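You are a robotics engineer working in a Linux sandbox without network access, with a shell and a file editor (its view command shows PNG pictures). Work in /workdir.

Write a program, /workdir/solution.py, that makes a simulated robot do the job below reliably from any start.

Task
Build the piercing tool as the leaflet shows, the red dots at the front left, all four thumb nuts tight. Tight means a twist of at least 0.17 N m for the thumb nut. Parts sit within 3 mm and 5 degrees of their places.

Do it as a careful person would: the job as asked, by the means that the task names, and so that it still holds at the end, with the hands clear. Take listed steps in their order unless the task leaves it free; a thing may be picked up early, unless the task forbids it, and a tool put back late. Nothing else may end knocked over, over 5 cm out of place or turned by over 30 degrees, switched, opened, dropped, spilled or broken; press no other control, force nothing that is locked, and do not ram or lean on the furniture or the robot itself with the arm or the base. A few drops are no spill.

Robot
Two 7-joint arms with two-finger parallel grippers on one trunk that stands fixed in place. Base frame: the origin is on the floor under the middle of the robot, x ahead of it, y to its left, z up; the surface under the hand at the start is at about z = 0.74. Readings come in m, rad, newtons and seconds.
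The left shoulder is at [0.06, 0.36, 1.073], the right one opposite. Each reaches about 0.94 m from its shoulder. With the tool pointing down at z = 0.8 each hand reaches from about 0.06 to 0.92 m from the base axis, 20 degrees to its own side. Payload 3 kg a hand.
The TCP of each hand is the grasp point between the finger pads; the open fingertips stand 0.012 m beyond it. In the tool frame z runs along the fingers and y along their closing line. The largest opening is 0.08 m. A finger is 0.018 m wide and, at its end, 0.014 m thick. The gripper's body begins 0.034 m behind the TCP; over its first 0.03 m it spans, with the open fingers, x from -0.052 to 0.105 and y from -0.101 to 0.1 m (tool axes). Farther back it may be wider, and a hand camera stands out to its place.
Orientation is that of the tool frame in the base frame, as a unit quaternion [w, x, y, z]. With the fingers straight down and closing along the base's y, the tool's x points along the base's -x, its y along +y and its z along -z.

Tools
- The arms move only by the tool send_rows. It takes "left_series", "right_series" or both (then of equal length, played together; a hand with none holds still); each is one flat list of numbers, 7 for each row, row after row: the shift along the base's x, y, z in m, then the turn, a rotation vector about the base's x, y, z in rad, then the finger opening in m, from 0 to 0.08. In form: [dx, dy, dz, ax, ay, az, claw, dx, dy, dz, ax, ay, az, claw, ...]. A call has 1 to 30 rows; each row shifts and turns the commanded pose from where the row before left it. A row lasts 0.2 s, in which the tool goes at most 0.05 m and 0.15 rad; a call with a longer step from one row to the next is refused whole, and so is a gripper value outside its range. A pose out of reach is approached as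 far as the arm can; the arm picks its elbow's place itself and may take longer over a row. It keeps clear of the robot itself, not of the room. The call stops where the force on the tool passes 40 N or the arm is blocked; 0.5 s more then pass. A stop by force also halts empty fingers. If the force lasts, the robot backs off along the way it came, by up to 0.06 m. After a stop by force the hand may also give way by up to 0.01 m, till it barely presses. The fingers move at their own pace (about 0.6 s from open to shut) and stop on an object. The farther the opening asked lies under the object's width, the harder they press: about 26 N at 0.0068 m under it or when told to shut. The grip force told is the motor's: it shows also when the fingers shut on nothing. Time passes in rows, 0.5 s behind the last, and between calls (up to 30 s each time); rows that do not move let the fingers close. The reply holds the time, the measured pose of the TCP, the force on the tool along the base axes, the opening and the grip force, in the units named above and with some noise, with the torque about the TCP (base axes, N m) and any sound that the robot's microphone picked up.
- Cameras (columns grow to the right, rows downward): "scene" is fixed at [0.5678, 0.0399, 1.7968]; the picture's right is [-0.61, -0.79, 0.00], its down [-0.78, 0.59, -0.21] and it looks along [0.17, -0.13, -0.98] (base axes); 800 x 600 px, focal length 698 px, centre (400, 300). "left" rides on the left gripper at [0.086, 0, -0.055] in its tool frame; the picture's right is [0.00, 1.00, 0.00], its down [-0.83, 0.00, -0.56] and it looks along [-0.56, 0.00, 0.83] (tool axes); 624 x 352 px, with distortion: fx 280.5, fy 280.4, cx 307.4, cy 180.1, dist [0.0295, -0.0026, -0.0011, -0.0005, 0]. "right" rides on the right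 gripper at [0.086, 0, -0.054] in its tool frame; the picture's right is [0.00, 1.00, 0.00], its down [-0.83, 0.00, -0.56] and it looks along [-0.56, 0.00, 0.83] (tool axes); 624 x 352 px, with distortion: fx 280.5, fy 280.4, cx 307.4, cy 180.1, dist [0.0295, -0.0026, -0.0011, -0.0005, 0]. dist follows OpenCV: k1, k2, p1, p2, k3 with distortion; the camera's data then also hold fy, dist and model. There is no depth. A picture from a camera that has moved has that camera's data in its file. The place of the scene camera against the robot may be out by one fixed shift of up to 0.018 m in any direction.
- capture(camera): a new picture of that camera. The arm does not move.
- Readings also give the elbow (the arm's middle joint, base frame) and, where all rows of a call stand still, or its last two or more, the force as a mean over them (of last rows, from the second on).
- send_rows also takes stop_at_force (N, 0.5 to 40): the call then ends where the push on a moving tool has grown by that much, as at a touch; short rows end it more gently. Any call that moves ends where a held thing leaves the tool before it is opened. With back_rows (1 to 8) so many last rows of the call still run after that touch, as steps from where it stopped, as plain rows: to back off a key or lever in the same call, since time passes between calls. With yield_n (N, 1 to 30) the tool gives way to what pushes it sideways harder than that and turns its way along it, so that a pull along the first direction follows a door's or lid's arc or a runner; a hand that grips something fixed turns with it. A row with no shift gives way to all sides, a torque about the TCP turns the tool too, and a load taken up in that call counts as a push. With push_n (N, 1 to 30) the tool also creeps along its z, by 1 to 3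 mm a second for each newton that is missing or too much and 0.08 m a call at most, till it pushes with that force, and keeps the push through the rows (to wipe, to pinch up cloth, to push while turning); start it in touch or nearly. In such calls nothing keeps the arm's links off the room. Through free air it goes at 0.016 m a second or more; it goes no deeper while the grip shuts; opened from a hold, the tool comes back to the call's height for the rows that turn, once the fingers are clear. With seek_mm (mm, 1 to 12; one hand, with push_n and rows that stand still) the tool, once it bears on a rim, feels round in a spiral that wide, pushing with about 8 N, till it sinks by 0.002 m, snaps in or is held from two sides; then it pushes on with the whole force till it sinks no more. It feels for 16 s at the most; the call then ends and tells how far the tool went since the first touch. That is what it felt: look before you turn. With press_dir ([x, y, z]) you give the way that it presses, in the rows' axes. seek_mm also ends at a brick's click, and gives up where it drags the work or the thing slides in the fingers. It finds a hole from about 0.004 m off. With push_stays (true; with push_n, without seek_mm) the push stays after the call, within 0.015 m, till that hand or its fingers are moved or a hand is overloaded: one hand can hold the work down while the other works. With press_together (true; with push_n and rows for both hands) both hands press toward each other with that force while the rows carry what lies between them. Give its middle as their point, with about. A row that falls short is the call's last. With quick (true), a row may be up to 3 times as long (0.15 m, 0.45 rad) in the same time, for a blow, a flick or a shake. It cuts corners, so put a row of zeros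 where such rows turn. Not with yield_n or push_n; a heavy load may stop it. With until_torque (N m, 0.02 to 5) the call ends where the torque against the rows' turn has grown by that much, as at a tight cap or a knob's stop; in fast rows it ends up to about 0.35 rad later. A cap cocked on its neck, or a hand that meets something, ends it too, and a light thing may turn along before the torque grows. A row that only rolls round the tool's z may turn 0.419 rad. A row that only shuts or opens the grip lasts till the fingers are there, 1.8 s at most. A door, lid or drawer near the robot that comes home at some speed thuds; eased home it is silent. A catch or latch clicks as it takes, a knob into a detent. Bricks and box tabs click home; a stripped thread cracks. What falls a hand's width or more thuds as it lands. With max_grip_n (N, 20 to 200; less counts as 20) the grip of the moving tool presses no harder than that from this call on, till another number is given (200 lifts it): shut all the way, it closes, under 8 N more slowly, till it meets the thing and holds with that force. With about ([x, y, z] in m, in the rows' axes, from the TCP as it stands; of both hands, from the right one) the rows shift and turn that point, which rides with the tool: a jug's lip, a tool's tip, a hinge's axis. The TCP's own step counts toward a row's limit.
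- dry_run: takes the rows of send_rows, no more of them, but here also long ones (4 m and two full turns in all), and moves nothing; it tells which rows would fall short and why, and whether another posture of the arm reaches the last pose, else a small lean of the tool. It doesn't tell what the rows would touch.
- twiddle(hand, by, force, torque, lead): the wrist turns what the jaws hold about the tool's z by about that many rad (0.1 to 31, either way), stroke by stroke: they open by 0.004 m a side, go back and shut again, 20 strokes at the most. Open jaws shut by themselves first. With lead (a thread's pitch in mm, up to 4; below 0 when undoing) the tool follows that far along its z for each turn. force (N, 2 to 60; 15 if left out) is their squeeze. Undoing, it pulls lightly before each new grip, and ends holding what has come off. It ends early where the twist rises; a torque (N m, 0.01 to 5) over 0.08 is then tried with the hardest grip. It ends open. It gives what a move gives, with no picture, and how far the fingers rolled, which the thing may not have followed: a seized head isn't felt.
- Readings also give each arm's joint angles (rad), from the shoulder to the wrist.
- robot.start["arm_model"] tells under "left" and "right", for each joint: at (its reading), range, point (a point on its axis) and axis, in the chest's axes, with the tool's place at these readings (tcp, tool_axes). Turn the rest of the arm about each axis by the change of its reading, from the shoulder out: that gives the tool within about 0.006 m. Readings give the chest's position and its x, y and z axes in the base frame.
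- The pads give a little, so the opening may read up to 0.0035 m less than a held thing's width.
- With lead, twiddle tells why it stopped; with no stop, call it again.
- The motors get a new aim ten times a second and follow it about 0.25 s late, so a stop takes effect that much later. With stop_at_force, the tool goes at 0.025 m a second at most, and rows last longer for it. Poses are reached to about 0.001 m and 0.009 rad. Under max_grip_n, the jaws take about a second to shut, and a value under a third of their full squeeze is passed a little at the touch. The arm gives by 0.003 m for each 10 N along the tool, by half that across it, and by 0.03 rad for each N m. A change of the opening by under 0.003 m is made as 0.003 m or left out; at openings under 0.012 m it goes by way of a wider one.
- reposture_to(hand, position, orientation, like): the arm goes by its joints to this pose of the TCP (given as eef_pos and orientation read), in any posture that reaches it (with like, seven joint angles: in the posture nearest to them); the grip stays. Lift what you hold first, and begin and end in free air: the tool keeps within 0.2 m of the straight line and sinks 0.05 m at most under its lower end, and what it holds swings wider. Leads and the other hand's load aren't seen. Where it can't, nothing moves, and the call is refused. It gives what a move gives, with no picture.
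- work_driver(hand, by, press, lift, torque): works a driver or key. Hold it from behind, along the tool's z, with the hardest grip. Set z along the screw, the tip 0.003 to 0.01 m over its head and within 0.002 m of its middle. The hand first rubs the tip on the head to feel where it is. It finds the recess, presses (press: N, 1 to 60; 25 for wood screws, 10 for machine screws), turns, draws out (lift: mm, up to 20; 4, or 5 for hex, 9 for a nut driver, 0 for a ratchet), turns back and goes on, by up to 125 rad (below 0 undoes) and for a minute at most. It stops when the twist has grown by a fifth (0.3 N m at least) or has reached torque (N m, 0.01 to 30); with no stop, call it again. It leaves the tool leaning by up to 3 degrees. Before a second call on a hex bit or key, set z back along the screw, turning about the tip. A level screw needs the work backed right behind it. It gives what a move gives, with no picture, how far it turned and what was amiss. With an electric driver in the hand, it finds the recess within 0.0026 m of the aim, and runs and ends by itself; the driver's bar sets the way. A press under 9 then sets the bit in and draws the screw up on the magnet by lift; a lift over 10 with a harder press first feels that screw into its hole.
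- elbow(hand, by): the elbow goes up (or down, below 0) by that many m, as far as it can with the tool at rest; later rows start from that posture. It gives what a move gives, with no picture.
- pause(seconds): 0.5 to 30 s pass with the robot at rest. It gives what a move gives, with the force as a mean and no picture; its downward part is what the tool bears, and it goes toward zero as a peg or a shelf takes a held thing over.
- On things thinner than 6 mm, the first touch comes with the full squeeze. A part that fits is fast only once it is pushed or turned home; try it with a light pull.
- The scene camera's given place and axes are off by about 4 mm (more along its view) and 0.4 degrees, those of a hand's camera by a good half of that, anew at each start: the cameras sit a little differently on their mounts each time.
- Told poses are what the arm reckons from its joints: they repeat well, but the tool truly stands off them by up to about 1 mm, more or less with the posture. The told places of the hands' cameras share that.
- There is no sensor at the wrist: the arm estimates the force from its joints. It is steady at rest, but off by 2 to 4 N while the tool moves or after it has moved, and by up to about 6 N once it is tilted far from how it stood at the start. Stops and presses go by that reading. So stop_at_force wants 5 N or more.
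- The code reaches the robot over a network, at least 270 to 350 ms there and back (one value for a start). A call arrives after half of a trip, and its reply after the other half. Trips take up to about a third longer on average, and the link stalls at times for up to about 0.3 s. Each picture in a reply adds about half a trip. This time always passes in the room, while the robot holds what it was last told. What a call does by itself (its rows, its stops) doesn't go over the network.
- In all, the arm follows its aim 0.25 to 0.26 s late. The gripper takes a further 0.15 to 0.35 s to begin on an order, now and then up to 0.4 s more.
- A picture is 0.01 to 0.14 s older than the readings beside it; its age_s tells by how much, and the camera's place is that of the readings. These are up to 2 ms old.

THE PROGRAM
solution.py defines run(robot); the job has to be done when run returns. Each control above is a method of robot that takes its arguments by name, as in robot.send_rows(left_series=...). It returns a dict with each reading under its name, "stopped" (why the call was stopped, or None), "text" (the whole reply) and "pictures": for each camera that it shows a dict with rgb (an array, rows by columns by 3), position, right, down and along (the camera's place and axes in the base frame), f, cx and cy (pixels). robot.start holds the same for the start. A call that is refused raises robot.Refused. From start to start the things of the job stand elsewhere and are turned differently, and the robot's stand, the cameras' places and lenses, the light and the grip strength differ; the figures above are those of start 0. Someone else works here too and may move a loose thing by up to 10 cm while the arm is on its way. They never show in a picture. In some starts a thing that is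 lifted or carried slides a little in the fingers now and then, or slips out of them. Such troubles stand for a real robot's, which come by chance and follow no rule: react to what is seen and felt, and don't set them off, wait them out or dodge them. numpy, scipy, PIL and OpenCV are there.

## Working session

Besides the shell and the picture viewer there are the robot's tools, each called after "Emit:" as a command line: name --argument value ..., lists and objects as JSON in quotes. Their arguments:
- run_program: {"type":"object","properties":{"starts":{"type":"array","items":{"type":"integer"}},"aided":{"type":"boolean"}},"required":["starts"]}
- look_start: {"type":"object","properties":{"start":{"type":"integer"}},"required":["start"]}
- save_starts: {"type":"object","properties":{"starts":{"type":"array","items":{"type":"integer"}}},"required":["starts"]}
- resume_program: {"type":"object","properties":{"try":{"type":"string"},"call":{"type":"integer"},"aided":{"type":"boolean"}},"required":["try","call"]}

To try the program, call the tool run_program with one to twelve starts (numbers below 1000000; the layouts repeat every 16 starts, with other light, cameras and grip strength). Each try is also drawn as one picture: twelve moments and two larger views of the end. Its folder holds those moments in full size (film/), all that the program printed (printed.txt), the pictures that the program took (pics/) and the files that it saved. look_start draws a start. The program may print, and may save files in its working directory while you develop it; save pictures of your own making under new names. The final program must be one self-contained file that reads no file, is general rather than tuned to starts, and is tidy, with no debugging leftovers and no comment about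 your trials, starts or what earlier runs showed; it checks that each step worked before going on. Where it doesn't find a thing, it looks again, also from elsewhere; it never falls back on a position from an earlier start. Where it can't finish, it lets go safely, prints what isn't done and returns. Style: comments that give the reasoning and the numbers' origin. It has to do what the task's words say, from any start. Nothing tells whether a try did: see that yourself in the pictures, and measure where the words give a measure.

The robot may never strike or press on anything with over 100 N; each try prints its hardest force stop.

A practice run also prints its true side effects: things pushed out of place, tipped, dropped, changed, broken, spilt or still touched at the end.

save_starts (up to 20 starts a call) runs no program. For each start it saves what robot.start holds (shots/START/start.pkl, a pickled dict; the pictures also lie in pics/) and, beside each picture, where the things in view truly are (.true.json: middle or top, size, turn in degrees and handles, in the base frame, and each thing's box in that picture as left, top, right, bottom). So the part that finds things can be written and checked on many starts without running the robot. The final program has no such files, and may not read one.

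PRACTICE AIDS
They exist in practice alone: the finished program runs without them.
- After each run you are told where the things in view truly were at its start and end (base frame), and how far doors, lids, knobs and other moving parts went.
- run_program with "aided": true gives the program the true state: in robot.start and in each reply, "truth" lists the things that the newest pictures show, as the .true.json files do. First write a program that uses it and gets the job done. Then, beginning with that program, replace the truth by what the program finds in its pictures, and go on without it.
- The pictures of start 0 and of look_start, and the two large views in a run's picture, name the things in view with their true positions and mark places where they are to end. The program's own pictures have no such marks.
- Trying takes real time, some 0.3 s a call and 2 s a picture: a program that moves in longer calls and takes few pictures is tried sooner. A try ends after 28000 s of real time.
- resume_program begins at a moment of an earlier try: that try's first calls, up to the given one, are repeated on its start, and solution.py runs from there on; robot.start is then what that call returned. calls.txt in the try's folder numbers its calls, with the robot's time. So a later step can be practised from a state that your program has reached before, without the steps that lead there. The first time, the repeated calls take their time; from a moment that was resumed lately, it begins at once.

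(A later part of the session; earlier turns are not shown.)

```bash
cd /workdir && ls . src dev runs && cat src/10_geometry.py src/20_shapes.py
```

```text
.:
dev
pics
runs
shots
solution.py
src
start0
v

dev:
base.py
build.py
cal.npy
cal6.npy
cal9.npy
fits.pkl
g1.py
g2.py
g3.py
g4.py
lay.py
lib.py
mkstate.py
s1.py
s2.py
s3.py
s4.py
s5.py
show.py
showsurvey.py
t_common.py
t_ins.py
t_survey.py
vis.py

runs:
002_start0
003_start0
004_start0
005_start0
006_start0
007_start9
008_start0
009_start0
010_start17
010_start18
010_start19
010_start20
010_start21
010_start22
010_start23
010_start24
010_start25
010_start26
010_start27
010_start28
011_start4
012_start0
012_start2
013_start0
013_start2

src:
10_geometry.py
20_shapes.py
30_vision.py
40_arm.py
50_bench.py
60_handling.py
70_arranging.py
import itertools

import cv2
import numpy as np
from scipy.spatial.transform import Rotation

TABLE = 740.0  # height of the table top, as the task gives it
UP = np.array([0.0, 0.0, 1.0])
DEG = np.pi / 180


class Setback(Exception):
    """A step did not work out; the text says what was seen or felt."""


# ---------------------------------------------------------------- geometry

def turn(vector):
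    return Rotation.from_rotvec(vector).as_matrix()


def turn_vector(matrix):
    return Rotation.from_matrix(matrix).as_rotvec()


def frame(origin=(0, 0, 0), axes=None):
    pose = np.eye(4)
    pose[:3, 3] = origin
    if axes is not None:
        pose[:3, :3] = axes
    return pose


def flat(x, y, z=TABLE, yaw=0.0):
    """The pose of a thing that stands upright."""
    return frame((x, y, z), turn(UP * yaw))


def shifted(pose, by):
    return frame(pose[:3, 3] + by, pose[:3, :3])


def inverse(pose):
    return frame(-pose[:3, 3] @ pose[:3, :3], pose[:3, :3].T)


def carry(pose, points):
    """Points given in a frame, expressed in the frame's parent."""
    return np.asarray(points, float) @ pose[:3, :3].T + pose[:3, 3]


def norm(vectors):
    return np.linalg.norm(vectors, axis=-1)


def unit(vectors):
    return vectors / (norm(vectors)[..., None] + 1e-12)


def heading(vector):
    return np.arctan2(vector[1], vector[0])


def along(angle):
    return np.array([np.cos(angle), np.sin(angle), 0.0])


def wrapped(angle):
    return (angle + np.pi) % (2 * np.pi) - np.pi


def swing(start, end):
    """The rotation vector of the shortest turn from one unit vector to another."""
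    axis = np.cross(start, end)
    return unit(axis) * np.arctan2(norm(axis), start @ end)


# ---------------------------------------------------------------- shapes

def block(length, width, bottom, top, x=0.0, y=0.0, corner=0.0):
    """A solid: middle, half sizes and corner radius of an outline drawn up along z."""
    return (x, y, (bottom + top) / 2, length / 2, width / 2, (top - bottom) / 2, corner)


def rod(diameter, bottom, top, x=0.0):
    return block(diameter, diameter, bottom, top, x, corner=diameter / 2)


def outline(solid, z, spacing):
    """Points round a solid's outline at a height, with the outline's direction at each."""
    x, y, _, half_x, half_y, _, corner = solid
    points, tangents = [], []
    count = max(4, round(corner * np.pi / 2 / spacing)) if corner > 2 else 1
    for k, signs in enumerate([(1, 1), (-1, 1), (-1, -1), (1, -1)]):
        middle = np.array([x + signs[0] * (half_x - corner), y + signs[1] * (half_y - corner), z])
        for angle in (k + (np.arange(count) + 0.5) / count) * np.pi / 2:
            points.append(middle + corner * along(angle))
            tangents.append(along(angle + np.pi / 2))
        out, ahead = along((k + 1) * np.pi / 2), along((k + 2) * np.pi / 2)
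        length = 2 * ((half_y if k % 2 else half_x) - corner)
        steps = round(length / spacing)
        for step in range(steps):
            points.append(middle + corner * out + ahead * length * (step + 0.5) / steps)
            tangents.append(ahead)
    return np.array(points), np.array(tangents)


def hull_of(solid, grow=0.8):
    """Points whose convex hull covers a solid."""
    solid = np.array(solid) + grow * np.array([0, 0, 0, 1, 1, 1, 1])
    return np.vstack([outline(solid, solid[2] + end * solid[5], 20)[0] for end in (-1, 1)])


def distance_to(solids, points):
    """Each point's distance from the nearest of the solids; below 0 it is inside."""
    solids = np.asarray(solids)[:, None]
    beyond = np.abs(points - solids[..., :3]) - solids[..., 3:6]
    corner = solids[..., 6]
    x, y, z = beyond[..., 0] + corner, beyond[..., 1] + corner, beyond[..., 2]
    aside = np.hypot(x.clip(0), y.clip(0)) + np.maximum(x, y).clip(max=0) - corner
    return (np.hypot(aside.clip(0), z.clip(0)) + np.maximum(aside, z).clip(max=0)).min(0)


def hidden_by(solids, points, eye, grow):
    """Which points have one of the solids, grown by so much, between them and the eye."""
    solids = np.asarray(solids)[:, None]
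    start, ray, half = points - solids[..., :3], eye - points + 1e-9, solids[..., 3:6] + grow
    near, far = (-np.sign(ray) * half - start) / ray, (np.sign(ray) * half - start) / ray
    enter, leave = near.max(-1).clip(0), far.min(-1).clip(max=1)
    # Within its bounding box a rod is hit only if the ray comes near enough to its axis.
    closest = -(start[..., :2] * ray[:, :2]).sum(-1) / (ray[:, :2] ** 2).sum(-1)
    passing = norm(start[..., :2] + closest.clip(enter, leave)[..., None] * ray[:, :2])
    is_rod = solids[..., 6] == solids[..., 3]
    return ((enter < leave) & (~is_rod | (passing < half[..., 0]))).any(0)


class Shape:
    """What a kind of thing is like, in its own frame: origin under its middle, x along it."""

    BEVEL = 0.5  # the broken edges show this far from the faces' planes

    def __init__(self, name, colour, solids, holes=(), dot=None):
        """The first solid is the body; holes are (x, diameter, bottom, top)."""
        self.name, self.colour, self.dot = name, colour, dot
        self.solids = np.array(solids)
        self.holes = [rod(diameter, bottom, top, x) for x, diameter, bottom, top in holes]
        self.round = self.solids[0, 6] == self.solids[0, 3]
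        self.length, self.width = 2 * self.solids[0, 3:5]
        self.top = self.solids[0, 2] + self.solids[0, 5]
        self.height = (self.solids[:, 2] + self.solids[:, 5]).max()
        self.radius = np.hypot(max(self.length, self.width) / 2 + 10, self.height)

        # A row of edges holds a point, the edge's direction there and how far it is trusted:
        # flanks mirror their surroundings and lower rims lie in shade, so they count less.
        rims = [(*outline(s, s[2] + end * (s[5] - self.BEVEL), 2.5), trust)
                for s in solids for end, trust in ((-1, 0.3), (1, 1))]
        rims += [(*outline(s, s[2] + end * s[5], 2.0), 1) for s in self.holes for end in (-1, 1)]
        self.rims = np.vstack([np.column_stack([points, tangents, np.full(len(points), trust)])
                               for points, tangents, trust in rims])

        self.hulls = [hull_of(solid) for solid in solids]
        skin = [outline(s, z, 3.0)[0] for s in solids
                for z in np.linspace(s[2] - s[5], s[2] + s[5], int(s[5] / 2) + 2)]
        skin += [self.face(s, 4.0) for s in solids]
        self.skin = np.vstack(skin)
        face = self.face(solids[0], self.width / 8)
        self.paint = face[distance_to([solids[0]], face - UP * self.solids[0, 5]) < -1]
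        if self.holes:
            self.paint = self.paint[distance_to(self.holes, self.paint) > 0.8]

    @staticmethod
    def face(solid, spacing):
        """A grid of points on a solid's top."""
        x, y = (np.arange(-(half // spacing), half // spacing + 1) * spacing for half in solid[3:5])
        grid = np.array([(a, b, solid[5]) for a in x for b in y]) + solid[:3]
        return grid[distance_to([solid], grid) < 1e-6]

    def edges(self, eye):
        """The edges that show from an eye, which is given in the shape's frame."""
        edges = [self.rims]
        for x, y, z, radius, _, half_height, corner in self.solids:
            towards = eye[:2] - (x, y)
            if corner == radius and norm(towards) > 2 * radius and half_height > 2:
                for side in (-1, 1):
                    angle = heading(towards) + side * np.arccos(radius / norm(towards))
                    foot = (x, y, z) + radius * along(angle)
                    edges += [[*foot + height * UP, *UP, 0.5]
                              for height in np.arange(1.5 - half_height, half_height - 1, 2.0)]
        edges = np.vstack(edges)
        return edges[~hidden_by(self.solids, edges[:, :3], eye, -0.1 - self.BEVEL)]


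# The parts' sizes were measured in calibrated close-ups. +x is the tool's right end, and -y
# its front. Studs stand at +-52, pillars at +-98, the three stations at -26, -2 and 25.
STUDS, PILLARS, STATIONS = (-52, 52), (-98, 98), (-26, -2, 25)
SIZES = ("small", "medium", "large")


def plate(name, colour, length, width, thickness, bores, solids=(), holes=()):
    holes = [(x, bore, 0, thickness) for x, bore in zip(STATIONS, bores)] + list(holes)
    return Shape(name, colour, [block(length, width, 0, thickness, corner=3), *solids], holes,
                 dot=(-38, 7.5 - width / 2, thickness))


BOLSTER = Shape("bolster", "blue", [
    block(236, 84, 0, 24, corner=8), rod(16, 24, 111, PILLARS[0]), rod(19, 24, 111, PILLARS[1]),
    *[rod(10, 24, 59, x) for x in STUDS], *[rod(7.5, 59, 69, x) for x in STUDS]])
DIE_PLATE = plate("die plate", "steel", 126, 44, 14, (13.7, 16.3, 19.3),
                  holes=[(x, 10.4, 0, 14) for x in STUDS])
STRIPPER = plate("stripper plate", "brass", 126, 40, 10, (6, 8.5, 11),
                 holes=[(x, 10.4, 0, 10) for x in STUDS])
HOLDER = plate("punch holder", "blue", 232, 44, 14, (8.5, 10.5, 12.5),
               solids=[*[rod(28, 14, 20, x) for x in PILLARS], *[rod(10, 14, 32, x) for x in STUDS],
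                       *[rod(7.5, 32, 42, x) for x in STUDS]],
               holes=[(PILLARS[0], 16.5, 0, 20), (PILLARS[1], 19.3, 0, 20)])
BACKING = Shape("backing plate", "black",
                [block(126, 40, 9, 19, corner=3), *[block(22, 40, 0, 9, x) for x in STUDS]],
                [(x, 10.2, 0, 19) for x in STUDS])
BUTTONS = [Shape(f"{size} die button", "black", [rod(outer, 0, 22)], [(0, bore, 0, 22)])
           for size, outer, bore in zip(SIZES, (13, 16, 19), (5, 7.5, 10))]
PUNCHES = [Shape(f"{size} punch", "steel",
                 [rod(shank + 6, 46, 55), rod(shank, 19, 46), rod(tip, 0, 19)])
           for size, shank, tip in zip(SIZES, (8, 10, 12), (4.5, 7, 9.5))]
SPACER = Shape("spacer", "steel", [rod(18.5, 0, 12)], [(0, 10.6, 0, 12)])
NUT = Shape("thumb nut", "brass", [rod(25, 5, 15), rod(16, 0, 5)], [(0, 8, 0, 15)])
SPRING = Shape("die spring", "brass", [rod(29.6, 0, 61)], [(0, 20, 0, 61)])
STAND = Shape("punch stand", "wood", [block(170, 50, 0, 36)])


class Part:
    """One thing on the table, and where it was last seen."""

    def __init__(self, shape, pose=None):
        self.shape, self.pose = shape, pose

    @property
    def name(self):
        return self.shape.name

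    @property
    def middle(self):
        return carry(self.pose, UP * self.shape.height / 2)

    @property
    def skin(self):
        return carry(self.pose, self.shape.skin)


def finger_solids(opening):
    """The fingers in the tool frame: pads 18 by 14 mm, on links that splay towards the palm."""
    steps = [(18, 14, -6, 12, 0), (20, 18, -15, -6, 1), (21, 23, -34, -15, 3)]
    return [block(length, width, back, front, y=side * (opening / 2 + gap + width / 2))
            for length, width, back, front, gap in steps for side in (-1, 1)]


# The rest of the hand in the tool frame, as it shows in the other hand's camera: palm,
# connector, camera, the camera's stalk and the wrist.
HAND_BODY = [block(42, 208, -115, -34, corner=12), block(32, 36, -82, -45, x=-36),
             block(35, 26, -82, -49, x=93.5), block(60, 26, -100, -68, x=50),
             rod(92, -260, -110)]
```

```bash
cd /workdir && cat src/30_vision.py src/40_arm.py
```

```text
# ---------------------------------------------------------------- pictures

class Mount:
    """How a hand camera truly sits, relative to its told place and axes."""

    # The task puts the error at some 2 to 3 mm and a quarter of a degree.
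    SPREAD = np.array([3, 3, 3, 0.006, 0.006, 0.006])

    def __init__(self):
        self.error = np.zeros(6)


# Colours as logs of red over green, of blue over green and of brightness, each less the table's
# in the same picture, which takes out light and colour cast. Ranges as measured on the parts.
COLOURS = {
    "blue": ((-0.60, 0.22, -9), (-0.08, 0.70, 9)),
    "brass": ((0.05, -1.20, -9), (0.45, -0.36, 9)),
    "wood": ((0.22, -0.38, -9), (0.45, -0.15, 9)),
    "steel": ((0.045, -0.06, -0.7), (0.16, 0.12, 9)),
    "black": ((0.02, -0.02, -9), (0.18, 0.16, -0.3)),
    "red": ((0.45, -0.80, -9), (9, 0.60, 9)),
}
# The stretch of the table between its front edge and the leaflet, as far as the arms reach.
AREA_LOW, AREA_HIGH = np.array([540.0, -680.0]), np.array([1000.0, 440.0])


def area_grid(step, z):
    x, y = np.meshgrid(*map(np.arange, AREA_LOW, AREA_HIGH, (step, step)), indexing="ij")
    return np.stack([x, y, np.full(x.shape, z)], -1)


class View:
    """A picture with all that is needed to lay shapes into it."""

    def __init__(self, picture, mount, tool, opening):
        axes = np.column_stack([picture["right"], picture["down"], picture["along"]])
        self.told = frame(1000 * np.asarray(picture["position"]), turn(turn_vector(axes)))
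        self.focal = np.array([picture["f"], picture.get("fy", picture["f"])])
        self.centre = np.array([picture["cx"], picture["cy"]])
        self.distortion = picture.get("dist", np.zeros(5))
        self.mount, self.tool = mount, tool
        self.fingers = [carry(tool, hull_of(solid)) for solid in finger_solids(opening)]
        self.image = cv2.GaussianBlur(picture["rgb"].astype(np.float32) / 255, (0, 0), 0.6)
        self.tints = None

    @property
    def pose(self):
        return self.told @ frame(self.mount.error[:3], turn(self.mount.error[3:]))

    def project(self, points):
        local = carry(inverse(self.pose), points)
        depth = local[..., 2].clip(1e-3)
        x, y = (local[..., 0] / depth).clip(-2, 2), (local[..., 1] / depth).clip(-2, 2)
        k1, k2, p1, p2, k3 = self.distortion
        square = x * x + y * y
        gain = 1 + square * (k1 + square * (k2 + square * k3))
        bent = np.stack([x * gain + 2 * p1 * x * y + p2 * (square + 2 * x * x),
                         y * gain + 2 * p2 * x * y + p1 * (square + 2 * y * y)], -1)
        return bent * self.focal + self.centre

    def shows(self, points, others=(), blots=()):
        """Which points are in the picture, and behind neither a finger nor one of the others.

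        Blots are parts whose whole image is left out, whatever lies before or behind.
        """
        clear = np.zeros(self.image.shape[:2], np.uint8)
        clear[3:-3, 3:-3] = 1
        for hull in self.fingers + [carry(p.pose, hull) for p in blots for hull in p.shape.hulls]:
            hull = hull[carry(inverse(self.pose), hull)[:, 2] > 10]
            if len(hull):
                pixels = self.project(hull).round().astype(np.int32)
                cv2.fillConvexPoly(clear, cv2.convexHull(pixels), 0)
        pixels = self.project(points).round().astype(int).clip(0, np.flip(clear.shape) - 1)
        shown, eye = clear[pixels[..., 1], pixels[..., 0]] > 0, self.pose[:3, 3]
        if others and shown.any():
            middle = points[shown].mean(0)
            ray, spread = unit(middle - eye), norm(points[shown] - middle).max()
            for other in others:
                if norm(np.cross(other.middle - eye, ray)) < other.shape.radius + spread:
                    local = inverse(other.pose)
                    shown[shown] = ~hidden_by(other.shape.solids, carry(local, points[shown]),
                                              carry(local, eye), 0.8)
        return shown

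    @staticmethod
    def sample(image, pixels):
        pixels = np.atleast_3d(pixels.T).T.astype(np.float32)
        return cv2.remap(image, pixels[..., 0], pixels[..., 1], cv2.INTER_LINEAR)

    def has_colour(self, colour, points):
        if self.tints is None:
            red, green, blue = cv2.split(np.log(cv2.GaussianBlur(self.image, (0, 0), 0.7) + 0.02))
            tints = cv2.merge([red - green, blue - green, green])
            grid = area_grid(6, TABLE)
            table = self.sample(tints, self.project(grid))[self.shows(grid)]
            # Shadows outnumber highlights, so the lit table lies above the median brightness.
            self.tints = tints - np.float32([*np.median(table[:, :2], 0),
                                             np.percentile(table[:, 2], 70)])
        low, high = COLOURS[colour]
        tints = self.sample(self.tints, self.project(points)).reshape(points.shape)
        return ((tints > low) & (tints < high)).all(-1)

    def match(self, part, others, reach):
        """Look across each visible edge of a part, up to reach pixels off, for the picture's edge.

        Returns the points, their trust, the unit normals in the picture, and the offsets in
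        pixels and the contrasts of what was found along these.
        """
        edges = part.shape.edges(carry(inverse(part.pose), self.pose[:3, 3]))
        points = carry(part.pose, edges[:, :3])
        shown = self.shows(points, [other for other in others if other is not part])
        points, edges = points[shown], edges[shown]
        tangents, trust = edges[:, 3:6] @ part.pose[:3, :3].T, edges[:, 6]
        if not len(points):
            return points, trust, np.zeros((0, 2)), np.zeros(0), np.zeros(0)
        pixels = self.project(points)
        ahead = unit(self.project(points + 0.1 * tangents) - pixels)
        normals = ahead[:, ::-1] * (1, -1)
        offsets = np.arange(-reach - 1, reach + 1.01, 0.5)
        line = pixels[:, None] + normals[:, None] * offsets[:, None]
        before, on, after = (self.sample(self.image, line + k * ahead[:, None]) for k in (-1, 0, 1))
        profile = (before + on + after) / 3
        across = norm(profile[:, 2:] - profile[:, :-2])
        # What changes along the edge as well is grain, wear or some other edge that crosses it.
        strength = across - 0.5 * norm(after - before)[:, 1:-1] / 2
        peaks = (across[:, 1:-1] >= across[:, :-2]) & (across[:, 1:-1] > across[:, 2:])
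        nearness = np.exp(-0.5 * (offsets[2:-2] / (0.6 * reach)) ** 2)
        best = np.argmax(peaks * strength[:, 1:-1] * nearness, 1)
        rows = np.arange(len(points))
        low, top, high = (across[rows, best + k] for k in range(3))
        fine = 0.25 * (low - high) / np.minimum(low - 2 * top + high, -1e-9)
        contrasts = peaks[rows, best] * strength[rows, best + 1]
        return points, trust, normals, offsets[best + 2] + fine.clip(-0.25, 0.25), contrasts


GRAIN = 0.012  # contrast from one pixel to the next that a picture's grain seldom passes
# How far a fit may take a part from where it is expected: shifts in mm, then turns in rad.
ON_TABLE = np.array([20, 20, 1e-3, 1e-5, 1e-5, 0.3])


def fit(parts, views, others=(), spread=ON_TABLE, axes=np.eye(3), mounts=(), reaches=(5, 3, 2, 1.5)):
    """Move the parts, and the cameras' mounts if given, until their edges lie on the pictures'.

    Gauss-Newton with Cauchy weights; each round looks for the edges anew and less far off.
    The spread holds along the given axes.
    """
    unknowns = list(parts) + list(mounts)
    spreads = np.concatenate([spread] * len(parts) + [Mount.SPREAD] * len(mounts))
    gone = np.concatenate([np.zeros(6 * len(parts))] + [mount.error for mount in mounts])
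    scene = list(dict.fromkeys([*parts, *others]))
    for reach in reaches:
        slopes, misses, weights = [], [], []
        for view, part in itertools.product(views, parts):
            points, trust, normals, offsets, contrasts = view.match(part, scene, reach)
            camera = view.pose
            local = carry(inverse(camera), points)
            pull = np.column_stack([normals, -(normals * local[:, :2]).sum(1) / local[:, 2]])
            pull *= view.focal[0] / local[:, 2:]  # pixels for each mm that the point moves
            slope = np.zeros((len(points), len(unknowns), 6))
            if view.mount in mounts:
                slope[:, unknowns.index(view.mount)] = -np.hstack([pull, np.cross(local, pull)])
            pull = pull @ camera[:3, :3].T
            slope[:, unknowns.index(part)] = np.hstack(
                [pull @ axes, np.cross(points - part.middle, pull) @ axes])
            slopes.append(slope.reshape(len(points), len(gone)))
            misses.append(offsets)
            weights.append(trust * (contrasts / GRAIN / 3 - 0.2).clip(0, 1))
        slope, miss, weight = np.vstack(slopes) * spreads, np.hstack(misses), np.hstack(weights)
        step = np.zeros(len(gone))
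        for scale in np.geomspace(reach / 2, reach / 4, 6):
            weighted = slope.T * weight / (1 + ((miss - slope @ step) / scale) ** 2)
            step = np.linalg.solve(weighted @ slope + np.eye(len(gone)),
                                   weighted @ miss - gone / spreads)
        step *= spreads
        gone += step
        for unknown, change in zip(unknowns, step.reshape(-1, 6)):
            if unknown in mounts:
                unknown.error = unknown.error + change
            else:
                spin, middle = turn(axes @ change[3:]), unknown.middle
                unknown.pose = frame(middle + axes @ change[:3] - spin @ middle, spin) @ unknown.pose


def support(part, views, others=()):
    """The shares of a part's edges and of its colour that the pictures bear out."""
    others = [other for other in others if other is not part]
    borne, edges, paint = 0, 0, []
    for view in views:
        _, trust, _, offsets, contrasts = view.match(part, others, 2)
        borne += trust @ ((contrasts > GRAIN) & (np.abs(offsets) < 0.8))
        edges += trust.sum()
        points = carry(part.pose, part.shape.paint)
        paint.extend(view.has_colour(part.shape.colour, points)[view.shows(points, others)])
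    return borne / (edges + 3), sum(paint) / (len(paint) + 2)


def proposals(shape, views, known, base=TABLE):
    """Upright poses, best first, where the views agree on a shape's colour within its outline."""
    step = 1.5 if shape.round else 3.0
    grid = area_grid(step, base + shape.top)
    blots = [part for part in known if base == TABLE or part.shape is not STAND]
    shown = [view.shows(grid, blots=blots) for view in views]
    votes = sum(seen & view.has_colour(shape.colour, grid) for view, seen in zip(views, shown))
    evidence = votes / (sum(shown) + 0.3)

    body = np.array(shape.solids[0])
    inside = shape.paint[::max(1, len(shape.paint) // 60), :2]
    around = outline(body + (0, 0, 0, 4, 4, 0, 4), 0, 3 if shape.round else 8)[0][:, :2]
    span = int(shape.width / step) | 1
    cells = np.argwhere(cv2.blur(evidence, (span, span)) > 0.15)
    scored = []
    for yaw in [0] if shape.round else np.arange(-180, 0, 3) * DEG:
        def mean(points):
            at = cells[:, None] + (points @ turn(UP * yaw)[:2, :2].T / step).round().astype(int)
            at = at.clip(0, np.array(evidence.shape) - 1)
            return evidence[at[..., 0], at[..., 1]].mean(1)
        scored.append(np.column_stack([mean(inside) - 0.7 * mean(around), cells,
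                                       np.full(len(cells), yaw)]))
    scored = np.vstack(scored)
    while len(scored) and scored[:, 0].max() > 0.15:
        best = scored[scored[:, 0].argmax()]
        yield flat(*(AREA_LOW + step * best[1:3]), base, best[3])
        scored = scored[step * norm(scored[:, 1:3] - best[1:3]) > 0.8 * shape.width]


def dot_share(part, views):
    """In what share of the views that look onto a plate's red dot it shows there."""
    dot = carry(part.pose, [part.shape.dot])
    votes = [view.has_colour("red", dot)[0] for view in views if view.shows(dot)[0]]
    return sum(votes) / (len(votes) + 0.5)


def search(wanted, views, known, base=TABLE):
    """Give the wanted parts, which all look alike but for their size, the best places seen."""
    shapes = list(dict.fromkeys(part.shape for part in wanted))
    found = []
    places = proposals(shapes[len(shapes) // 2], views, known, base)
    tries = len(wanted) + (3 if shapes[0].round else 1)
    for pose, shape in itertools.product(itertools.islice(places, tries), shapes):
        # A plate seen from one side only seems nearer than it is, as its flank has its colour.
        for aside, end in itertools.product([0] if shape.round else [0, -8, 8],
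                                            [0, np.pi] if shape.dot else [0]):
            trial = Part(shape, pose @ flat(0, aside, 0, end))
            fit([trial], views, known, reaches=(7, 5, 3, 2, 1.5))
            edges, paint = support(trial, views, known)
            if edges > 0.5 and paint > 0.4:
                found.append((edges + (dot_share(trial, views) if shape.dot else 0), trial))
    placed = []
    for _, trial in sorted(found, key=lambda entry: -entry[0]):
        free = [part for part in wanted if part.shape is trial.shape and part not in placed]
        if free and all(norm(trial.middle - part.middle) > 12 for part in placed):
            free[0].pose = trial.pose
            placed.append(free[0])
    return placed


# ---------------------------------------------------------------- arms

FINGERS_DOWN = np.diag([-1.0, 1.0, -1.0])


def tool_axes(yaw, tilt=0.0):
    """The hand camera looks along yaw; a positive tilt raises it and makes it look down."""
    return turn(UP * yaw) @ turn([0, tilt, 0]) @ FINGERS_DOWN


class Link:
    """The connection to the robot, with its newest readings."""

    def __init__(self, robot):
        self.robot = robot
        self.readings = robot.start

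    def call(self, control, **arguments):
        reply = getattr(self.robot, control)(**arguments)
        self.readings = {**self.readings, **reply}
        return reply


class Arm:
    # From the arm model: the wrist joint lies 207 mm behind the TCP and 88 mm beside the
    # tool's axis, and the stretched arm holds it 719 mm from the shoulder.
    WRIST_BACK, WRIST_ASIDE, STRETCH = 207.0, 88.0, 719.0
    # The last joint's range of -209 to 119 degrees, less a margin for tilted poses.
    ROLL_MIDDLE, ROLL_SPAN = -45 * DEG, 150 * DEG

    def __init__(self, link, side):
        self.link, self.side = link, side
        self.sign = 1 if side == "left" else -1
        self.shoulder = np.array([60.0, 360.0 * self.sign, 1073.0])
        self.aim = self.pose
        self.opening = 80.0
        self.mount = Mount()
        self.load = None  # the part in the fingers
        self.grip = None  # and its pose in the tool frame

    def reading(self, name):
        return np.asarray(self.link.readings[f"{self.side}_{name}"], float)

    @property
    def pose(self):
        w, x, y, z = self.reading("orientation")
        return frame(1000 * self.reading("eef_pos"), Rotation.from_quat([x, y, z, w]).as_matrix())

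    @property
    def width(self):
        return 1000 * float(self.reading("gripper_width"))

    @property
    def force(self):
        return self.reading("wrist_force")

    def wrist(self, pose):
        ahead = pose[:3, 2]
        flange = pose[:3, 3] - self.WRIST_BACK * ahead
        home = self.shoulder - flange
        return flange + self.WRIST_ASIDE * unit(home - (home @ ahead) * ahead)

    def posture(self, pose):
        """A pose's lean from straight down and its yaw, unwrapped as the last joint has it."""
        lean = swing(-UP, pose[:3, 2])
        yaw = heading(-(turn(-lean) @ pose[:3, 0]))
        middle = heading(pose[:3, 3] - self.shoulder) + self.sign * self.ROLL_MIDDLE
        return lean, middle + wrapped(yaw - middle), abs(wrapped(yaw - middle))

    def spare_reach(self, pose):
        """How many mm the arm could still stretch at a pose; below 0 it cannot get there."""
        if self.posture(pose)[2] > self.ROLL_SPAN:
            return -np.inf
        return self.STRETCH - norm(self.wrist(pose) - self.shoulder)

    def between(self, start, end, step):
        """Poses on the way, a row apart, that turn the way round which the last joint allows."""
        (lean0, yaw0, _), (lean1, yaw1, _) = self.posture(start), self.posture(end)
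        shift = end[:3, 3] - start[:3, 3]
        angle = np.hypot(yaw1 - yaw0, norm(lean1 - lean0))
        count = int(np.ceil(max(norm(shift) / step, angle / 0.13, 1e-6)))
        return [frame(start[:3, 3] + k * shift,
                      turn(lean0 + k * (lean1 - lean0)) @ tool_axes(yaw0 + k * (yaw1 - yaw0)))
                for k in np.arange(1, count + 1) / count]

    def move(self, *goals, step=40.0, opening=None, **options):
        """Go through the goals in turn. Returns why the robot stopped early, or None."""
        if opening is not None:
            self.opening = float(np.clip(opening, 0, 80))
        path = [self.aim]
        for goal in goals:
            path += self.between(path[-1], goal, step)
        for first in range(0, len(path) - 1, 30):
            piece = path[first:first + 31]
            rows = [[*(b[:3, 3] - a[:3, 3]) / 1000, *turn_vector(b[:3, :3] @ a[:3, :3].T),
                     self.opening / 1000] for a, b in zip(piece, piece[1:])]
            reply = self.link.call("send_rows", **options,
                                   **{f"{self.side}_series": np.ravel(rows).tolist()})
            self.aim = piece[-1]
            if reply["stopped"]:
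                self.aim = self.pose
                return reply["stopped"]
        return None

    def settle(self, goal, within=0.25):
        """Trim the pose by its readings, since joint friction leaves it up to 1 mm off."""
        for _ in range(4):
            miss = goal[:3, 3] - self.pose[:3, 3]
            if norm(miss[:2]) < within and abs(miss[2]) < 1:
                break
            self.aim = self.pose
            self.move(goal)
        self.aim = goal

    def set_fingers(self, opening):
        self.move(self.aim, opening=opening)

    def look(self):
        picture = self.link.call("capture", camera=self.side)["pictures"][self.side]
        return View(picture, self.mount, self.pose, self.width)
```

```bash
cd /workdir && cat src/50_bench.py src/60_handling.py
```

```text
# ---------------------------------------------------------------- the bench

def floor_plan(parts):
    """A function that tells how far points lie from the nearest of the parts, seen from above."""
    free = np.ones(np.flip(AREA_HIGH - AREA_LOW).astype(int), np.uint8)
    for part in parts:
        corners = carry(part.pose, np.vstack(part.shape.hulls))[:, :2] - AREA_LOW
        cv2.fillConvexPoly(free, cv2.convexHull(corners.round().astype(np.int32)), 0)
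    distances = cv2.distanceTransform(free, cv2.DIST_L2, 5)

    def distance(points):
        at = (points[..., :2] - AREA_LOW).astype(int).clip(0, np.flip(free.shape) - 1)
        return distances[at[..., 1], at[..., 0]]
    return distance


class Bench:
    """The things on the table and the two arms that move among them."""

    # Camera places (x, y, z) with yaw and tilt in degrees. They show each spot from three sides
    # or more, and their spread of yaws lays bare how the camera sits on the hand.
    LOOKOUTS = {
        "right": [(600, -110, 1030, 0, 10), (700, 40, 1010, -70, 10), (760, -260, 1010, -80, 10),
                  (600, -430, 1030, 0, 10), (760, -580, 1020, 80, 10), (760, -390, 1010, 90, 10),
                  (880, -200, 1040, 175, 22)],
        "left": [(600, 170, 1030, 0, 10), (590, -30, 1030, 0, 10), (720, -60, 1010, 65, 10),
                 (760, 300, 1010, -95, 10), (880, 150, 1040, -185, 22)],
    }
    CAMERA = np.array([86.0, 0.0, -55.0])  # in the tool frame

    def __init__(self, robot):
        link = Link(robot)
        self.left, self.right = Arm(link, "left"), Arm(link, "right")
        self.parts = []

    def clearance(self, arm, pose, opening, ignore=()):
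        """The least gap in mm between the arm at a pose, with its load, and anything else."""
        wrist = arm.wrist(pose)
        cloud = np.vstack([np.zeros((1, 3))] + [
            part.skin for part in self.parts
            if part is not arm.load and part not in ignore
            and norm(part.middle - pose[:3, 3]) < part.shape.radius + 260])
        # Nothing stands above 875 mm, so only a low wrist and forearm (55 mm in radius) count.
        gaps = [50.0]
        if wrist[2] < 875 + 55 + 20:
            forearm = unit(arm.shoulder - wrist)
            nearest = wrist + ((cloud - wrist) @ forearm).clip(0)[:, None] * forearm
            gaps.append(norm(cloud - nearest).min() - 55)
        local = carry(inverse(pose), cloud)
        for solids in (finger_solids(opening), HAND_BODY):
            solids = np.array(solids)
            low, high = (solids[:, :3] - solids[:, 3:6]).min(0), (solids[:, :3] + solids[:, 3:6]).max(0)
            near = local[((local > low - 15) & (local < high + 15)).all(1)]
            gaps.append(distance_to(solids, near).min(initial=15))
        return min(gaps)

    def load_clearance(self, arm, pose):
        if not arm.load:
            return 50.0
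        at = pose @ arm.grip
        gaps = [carry(at, np.vstack(arm.load.shape.hulls))[:, 2].min() - TABLE]
        for part in self.parts:
            if part is not arm.load and norm(part.middle - at[:3, 3]) < part.shape.radius + 130:
                local = carry(inverse(at), part.skin)
                gaps.append(distance_to(arm.load.shape.solids, local).min())
        return min(gaps)

    def park(self, arm):
        """Draw an arm back behind the table's edge, out of the other's way and light."""
        rest = frame((400, 450 * arm.sign, 1050), tool_axes(0))
        if norm(arm.aim[:3, 3] - rest[:3, 3]) > 20:
            arm.move(shifted(arm.aim, UP * max(0, 950 - arm.aim[2, 3])), rest, step=48)

    def travel(self, arm, goal, opening=None):
        """Go up, across at the least height that leaves 12 mm to everything, and down."""
        self.park(self.right if arm is self.left else self.left)
        width = max(arm.width, opening or 0)
        for level in np.arange(max(arm.aim[2, 3], goal[2, 3]), 1100, 10):
            start, end = (shifted(pose, UP * (level - pose[2, 3])) for pose in (arm.aim, goal))
            if all(self.load_clearance(arm, pose) > 12 and self.clearance(arm, pose, width) > 12
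                   for pose in [end, start] + arm.between(start, end, 15)):
                break
        # Separate calls keep the corners sharp.
        stopped = level - arm.aim[2, 3] > 2 and arm.move(start, step=25)
        stopped = stopped or arm.move(end, opening=opening, step=25 if arm.load else 45)
        if not stopped and norm(arm.pose[:3, 3] - end[:3, 3]) > 4:
            arm.aim = arm.pose
            stopped = arm.move(end)
        stopped = stopped or level - goal[2, 3] > 0 and arm.move(goal, step=12)
        if stopped or norm(arm.pose[:3, 3] - goal[:3, 3]) > 5:
            arm.aim = arm.pose
            raise Setback(f"the {arm.side} arm did not get to its goal ({stopped})")

    def look_round(self, arms):
        views = []
        for arm in arms:
            for x, y, z, yaw, tilt in self.LOOKOUTS[arm.side]:
                axes = tool_axes(yaw * DEG, tilt * DEG)
                self.travel(arm, frame((x, y, z) - axes @ self.CAMERA, axes), opening=80)
                views.append(arm.look())
        return views

    def survey(self):
        views = self.look_round([self.right, self.left])
        mounts = [self.left.mount, self.right.mount]
        bolster = Part(BOLSTER, next(proposals(BOLSTER, views, [])))
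        fit([bolster], views, mounts=mounts, reaches=(12, 9, 6, 4, 3, 2))
        self.parts = [bolster]
        for group in [[HOLDER], [STAND], [STRIPPER], [DIE_PLATE], [BACKING], [SPRING] * 2,
                      [NUT] * 4, BUTTONS, [SPACER] * 2, PUNCHES]:
            self.parts += search([Part(shape) for shape in group], views, self.parts,
                                 TABLE + 6 * (group is PUNCHES))
        fit(self.parts, views, mounts=mounts, reaches=(3, 2, 1.5, 1.5))

    def find(self, shape):
        return next(part for part in self.parts if part.shape is shape)


# ---------------------------------------------------------------- handling

def grip_axes_over(point, yaw, tilt):
    """The tool pose whose lowest fingertip corner is level with a point, the TCP above it."""
    drop = 12 * np.cos(tilt) + 9 * abs(np.sin(tilt))
    return frame(point + UP * drop, tool_axes(yaw, tilt))


# How far above a part's underside the fingertips end. What lies lower has to stay free to go
# into its hole; on a nut and a spring, the palm has to stay above the pillars (112 mm).
TIP_HEIGHT = {DIE_PLATE: 2.5, STRIPPER: 2, HOLDER: 2.5, BACKING: 6, SPACER: 2.5, NUT: 8.3,
              SPRING: 49, **dict.fromkeys(BUTTONS, 15.3), **dict.fromkeys(PUNCHES, 47.3)}
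SLACK = 10.0  # how much wider than a part the fingers open beside it


class Handler(Bench):
    """Taking parts up and putting them down."""

    def best_hold(self, arm, part, pose, tilt, offset, yaws):
        """The best of the yaws for holding a part that is at a pose, as (merit, tool pose)."""
        shape = part.shape
        point = carry(pose, (offset, 0, TIP_HEIGHT[shape]))
        best = -np.inf, None
        for yaw in yaws:
            tool = grip_axes_over(point, yaw, tilt)
            spare = min(arm.spare_reach(tool), arm.spare_reach(shifted(tool, 60 * UP)))
            ease = min(spare, 30) / 15 - arm.posture(tool)[2] / 3
            if spare > 7 and ease + 8 > best[0]:
                gap = self.clearance(arm, tool, shape.width + SLACK, ignore=[part])
                if gap > 0.7 and ease + min(gap, 8) > best[0]:
                    best = ease + min(gap, 8), tool
        return best

    def plan(self, arm, part, goal):
        """Tool poses for taking a part and for putting it at a goal; None if there are none."""
        shape, plans = part.shape, []
        tilts = [0] if shape is NUT else [0, 12, 20, 28, 35] if shape.round else [0, 8, 14, 20]
        for tilt in np.array(tilts) * DEG:
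            for offset, end in [(0, 0)] if shape.round else itertools.product((0, 6, 12), (0, np.pi)):
                cost = 8 * tilt + 0.15 * offset
                if plans and max(plan[0] for plan in plans) > 20 - cost:
                    continue
                holds = []
                for pose in (part.pose, goal):
                    yaws = np.arange(0, 360, 10) * DEG if shape.round else [heading(pose[:3, 0]) + end]
                    holds.append(self.best_hold(arm, part, pose, tilt, offset * np.cos(end), yaws))
                    if holds[-1][1] is None:
                        break
                else:
                    plans.append((holds[0][0] + holds[1][0] - cost, holds[0][1], holds[1][1]))
        return max(plans, key=lambda plan: plan[0])[1:] if plans else None

    def relocate(self, part, view, reaches=(8, 5, 3, 2, 1.5)):
        """Correct a part's pose from a close view; False if it is not about there any more."""
        trial = Part(part.shape, part.pose)
        others = [other for other in self.parts if other is not part]
        fit([trial], [view], others, reaches=reaches)
        edges, paint = support(trial, [view], others)
        if edges < 0.4:
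            return False
        part.pose = trial.pose
        return True

    def take(self, arm, part, tool):
        shape = part.shape
        self.travel(arm, shifted(tool, UP * 30), opening=80)
        before = part.pose
        if not self.relocate(part, arm.look()):
            raise Setback(f"the {part.name} is not where it was")
        tool = part.pose @ inverse(before) @ tool
        if shape.round:
            tool = frame(tool[:3, 3], before[:3, :3] @ part.pose[:3, :3].T @ tool[:3, :3])
        arm.move(shifted(tool, UP * 20), opening=shape.width + SLACK)
        if arm.move(tool, step=4, stop_at_force=10):
            raise Setback(f"the fingers met something on the way to the {part.name}")
        arm.settle(tool, within=0.7)
        arm.set_fingers(0)
        if abs(arm.width - shape.width) > 1.6:
            raise Setback(f"the fingers closed to {arm.width:.1f} mm on the {part.name}")
        grip = inverse(arm.pose) @ part.pose
        centring = carry(grip, UP * TIP_HEIGHT[shape])[1]
        arm.load, arm.grip = part, shifted(grip, (0, -centring, 0))
        arm.move(shifted(arm.aim, UP * 15), step=5)

    def put_down(self, arm, tool):
        part = arm.load
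        self.travel(arm, shifted(tool, UP * 10))
        arm.move(shifted(tool, -UP * 1.5), step=2, stop_at_force=6)
        pose = arm.pose @ arm.grip
        part.pose = flat(*pose[:2, 3], TABLE, heading(pose[:3, 0]))
        self.release(arm)

    def release(self, arm):
        arm.set_fingers(arm.load.shape.width + SLACK)
        arm.load = None
        arm.move(shifted(arm.aim, UP * 25), step=8)
```

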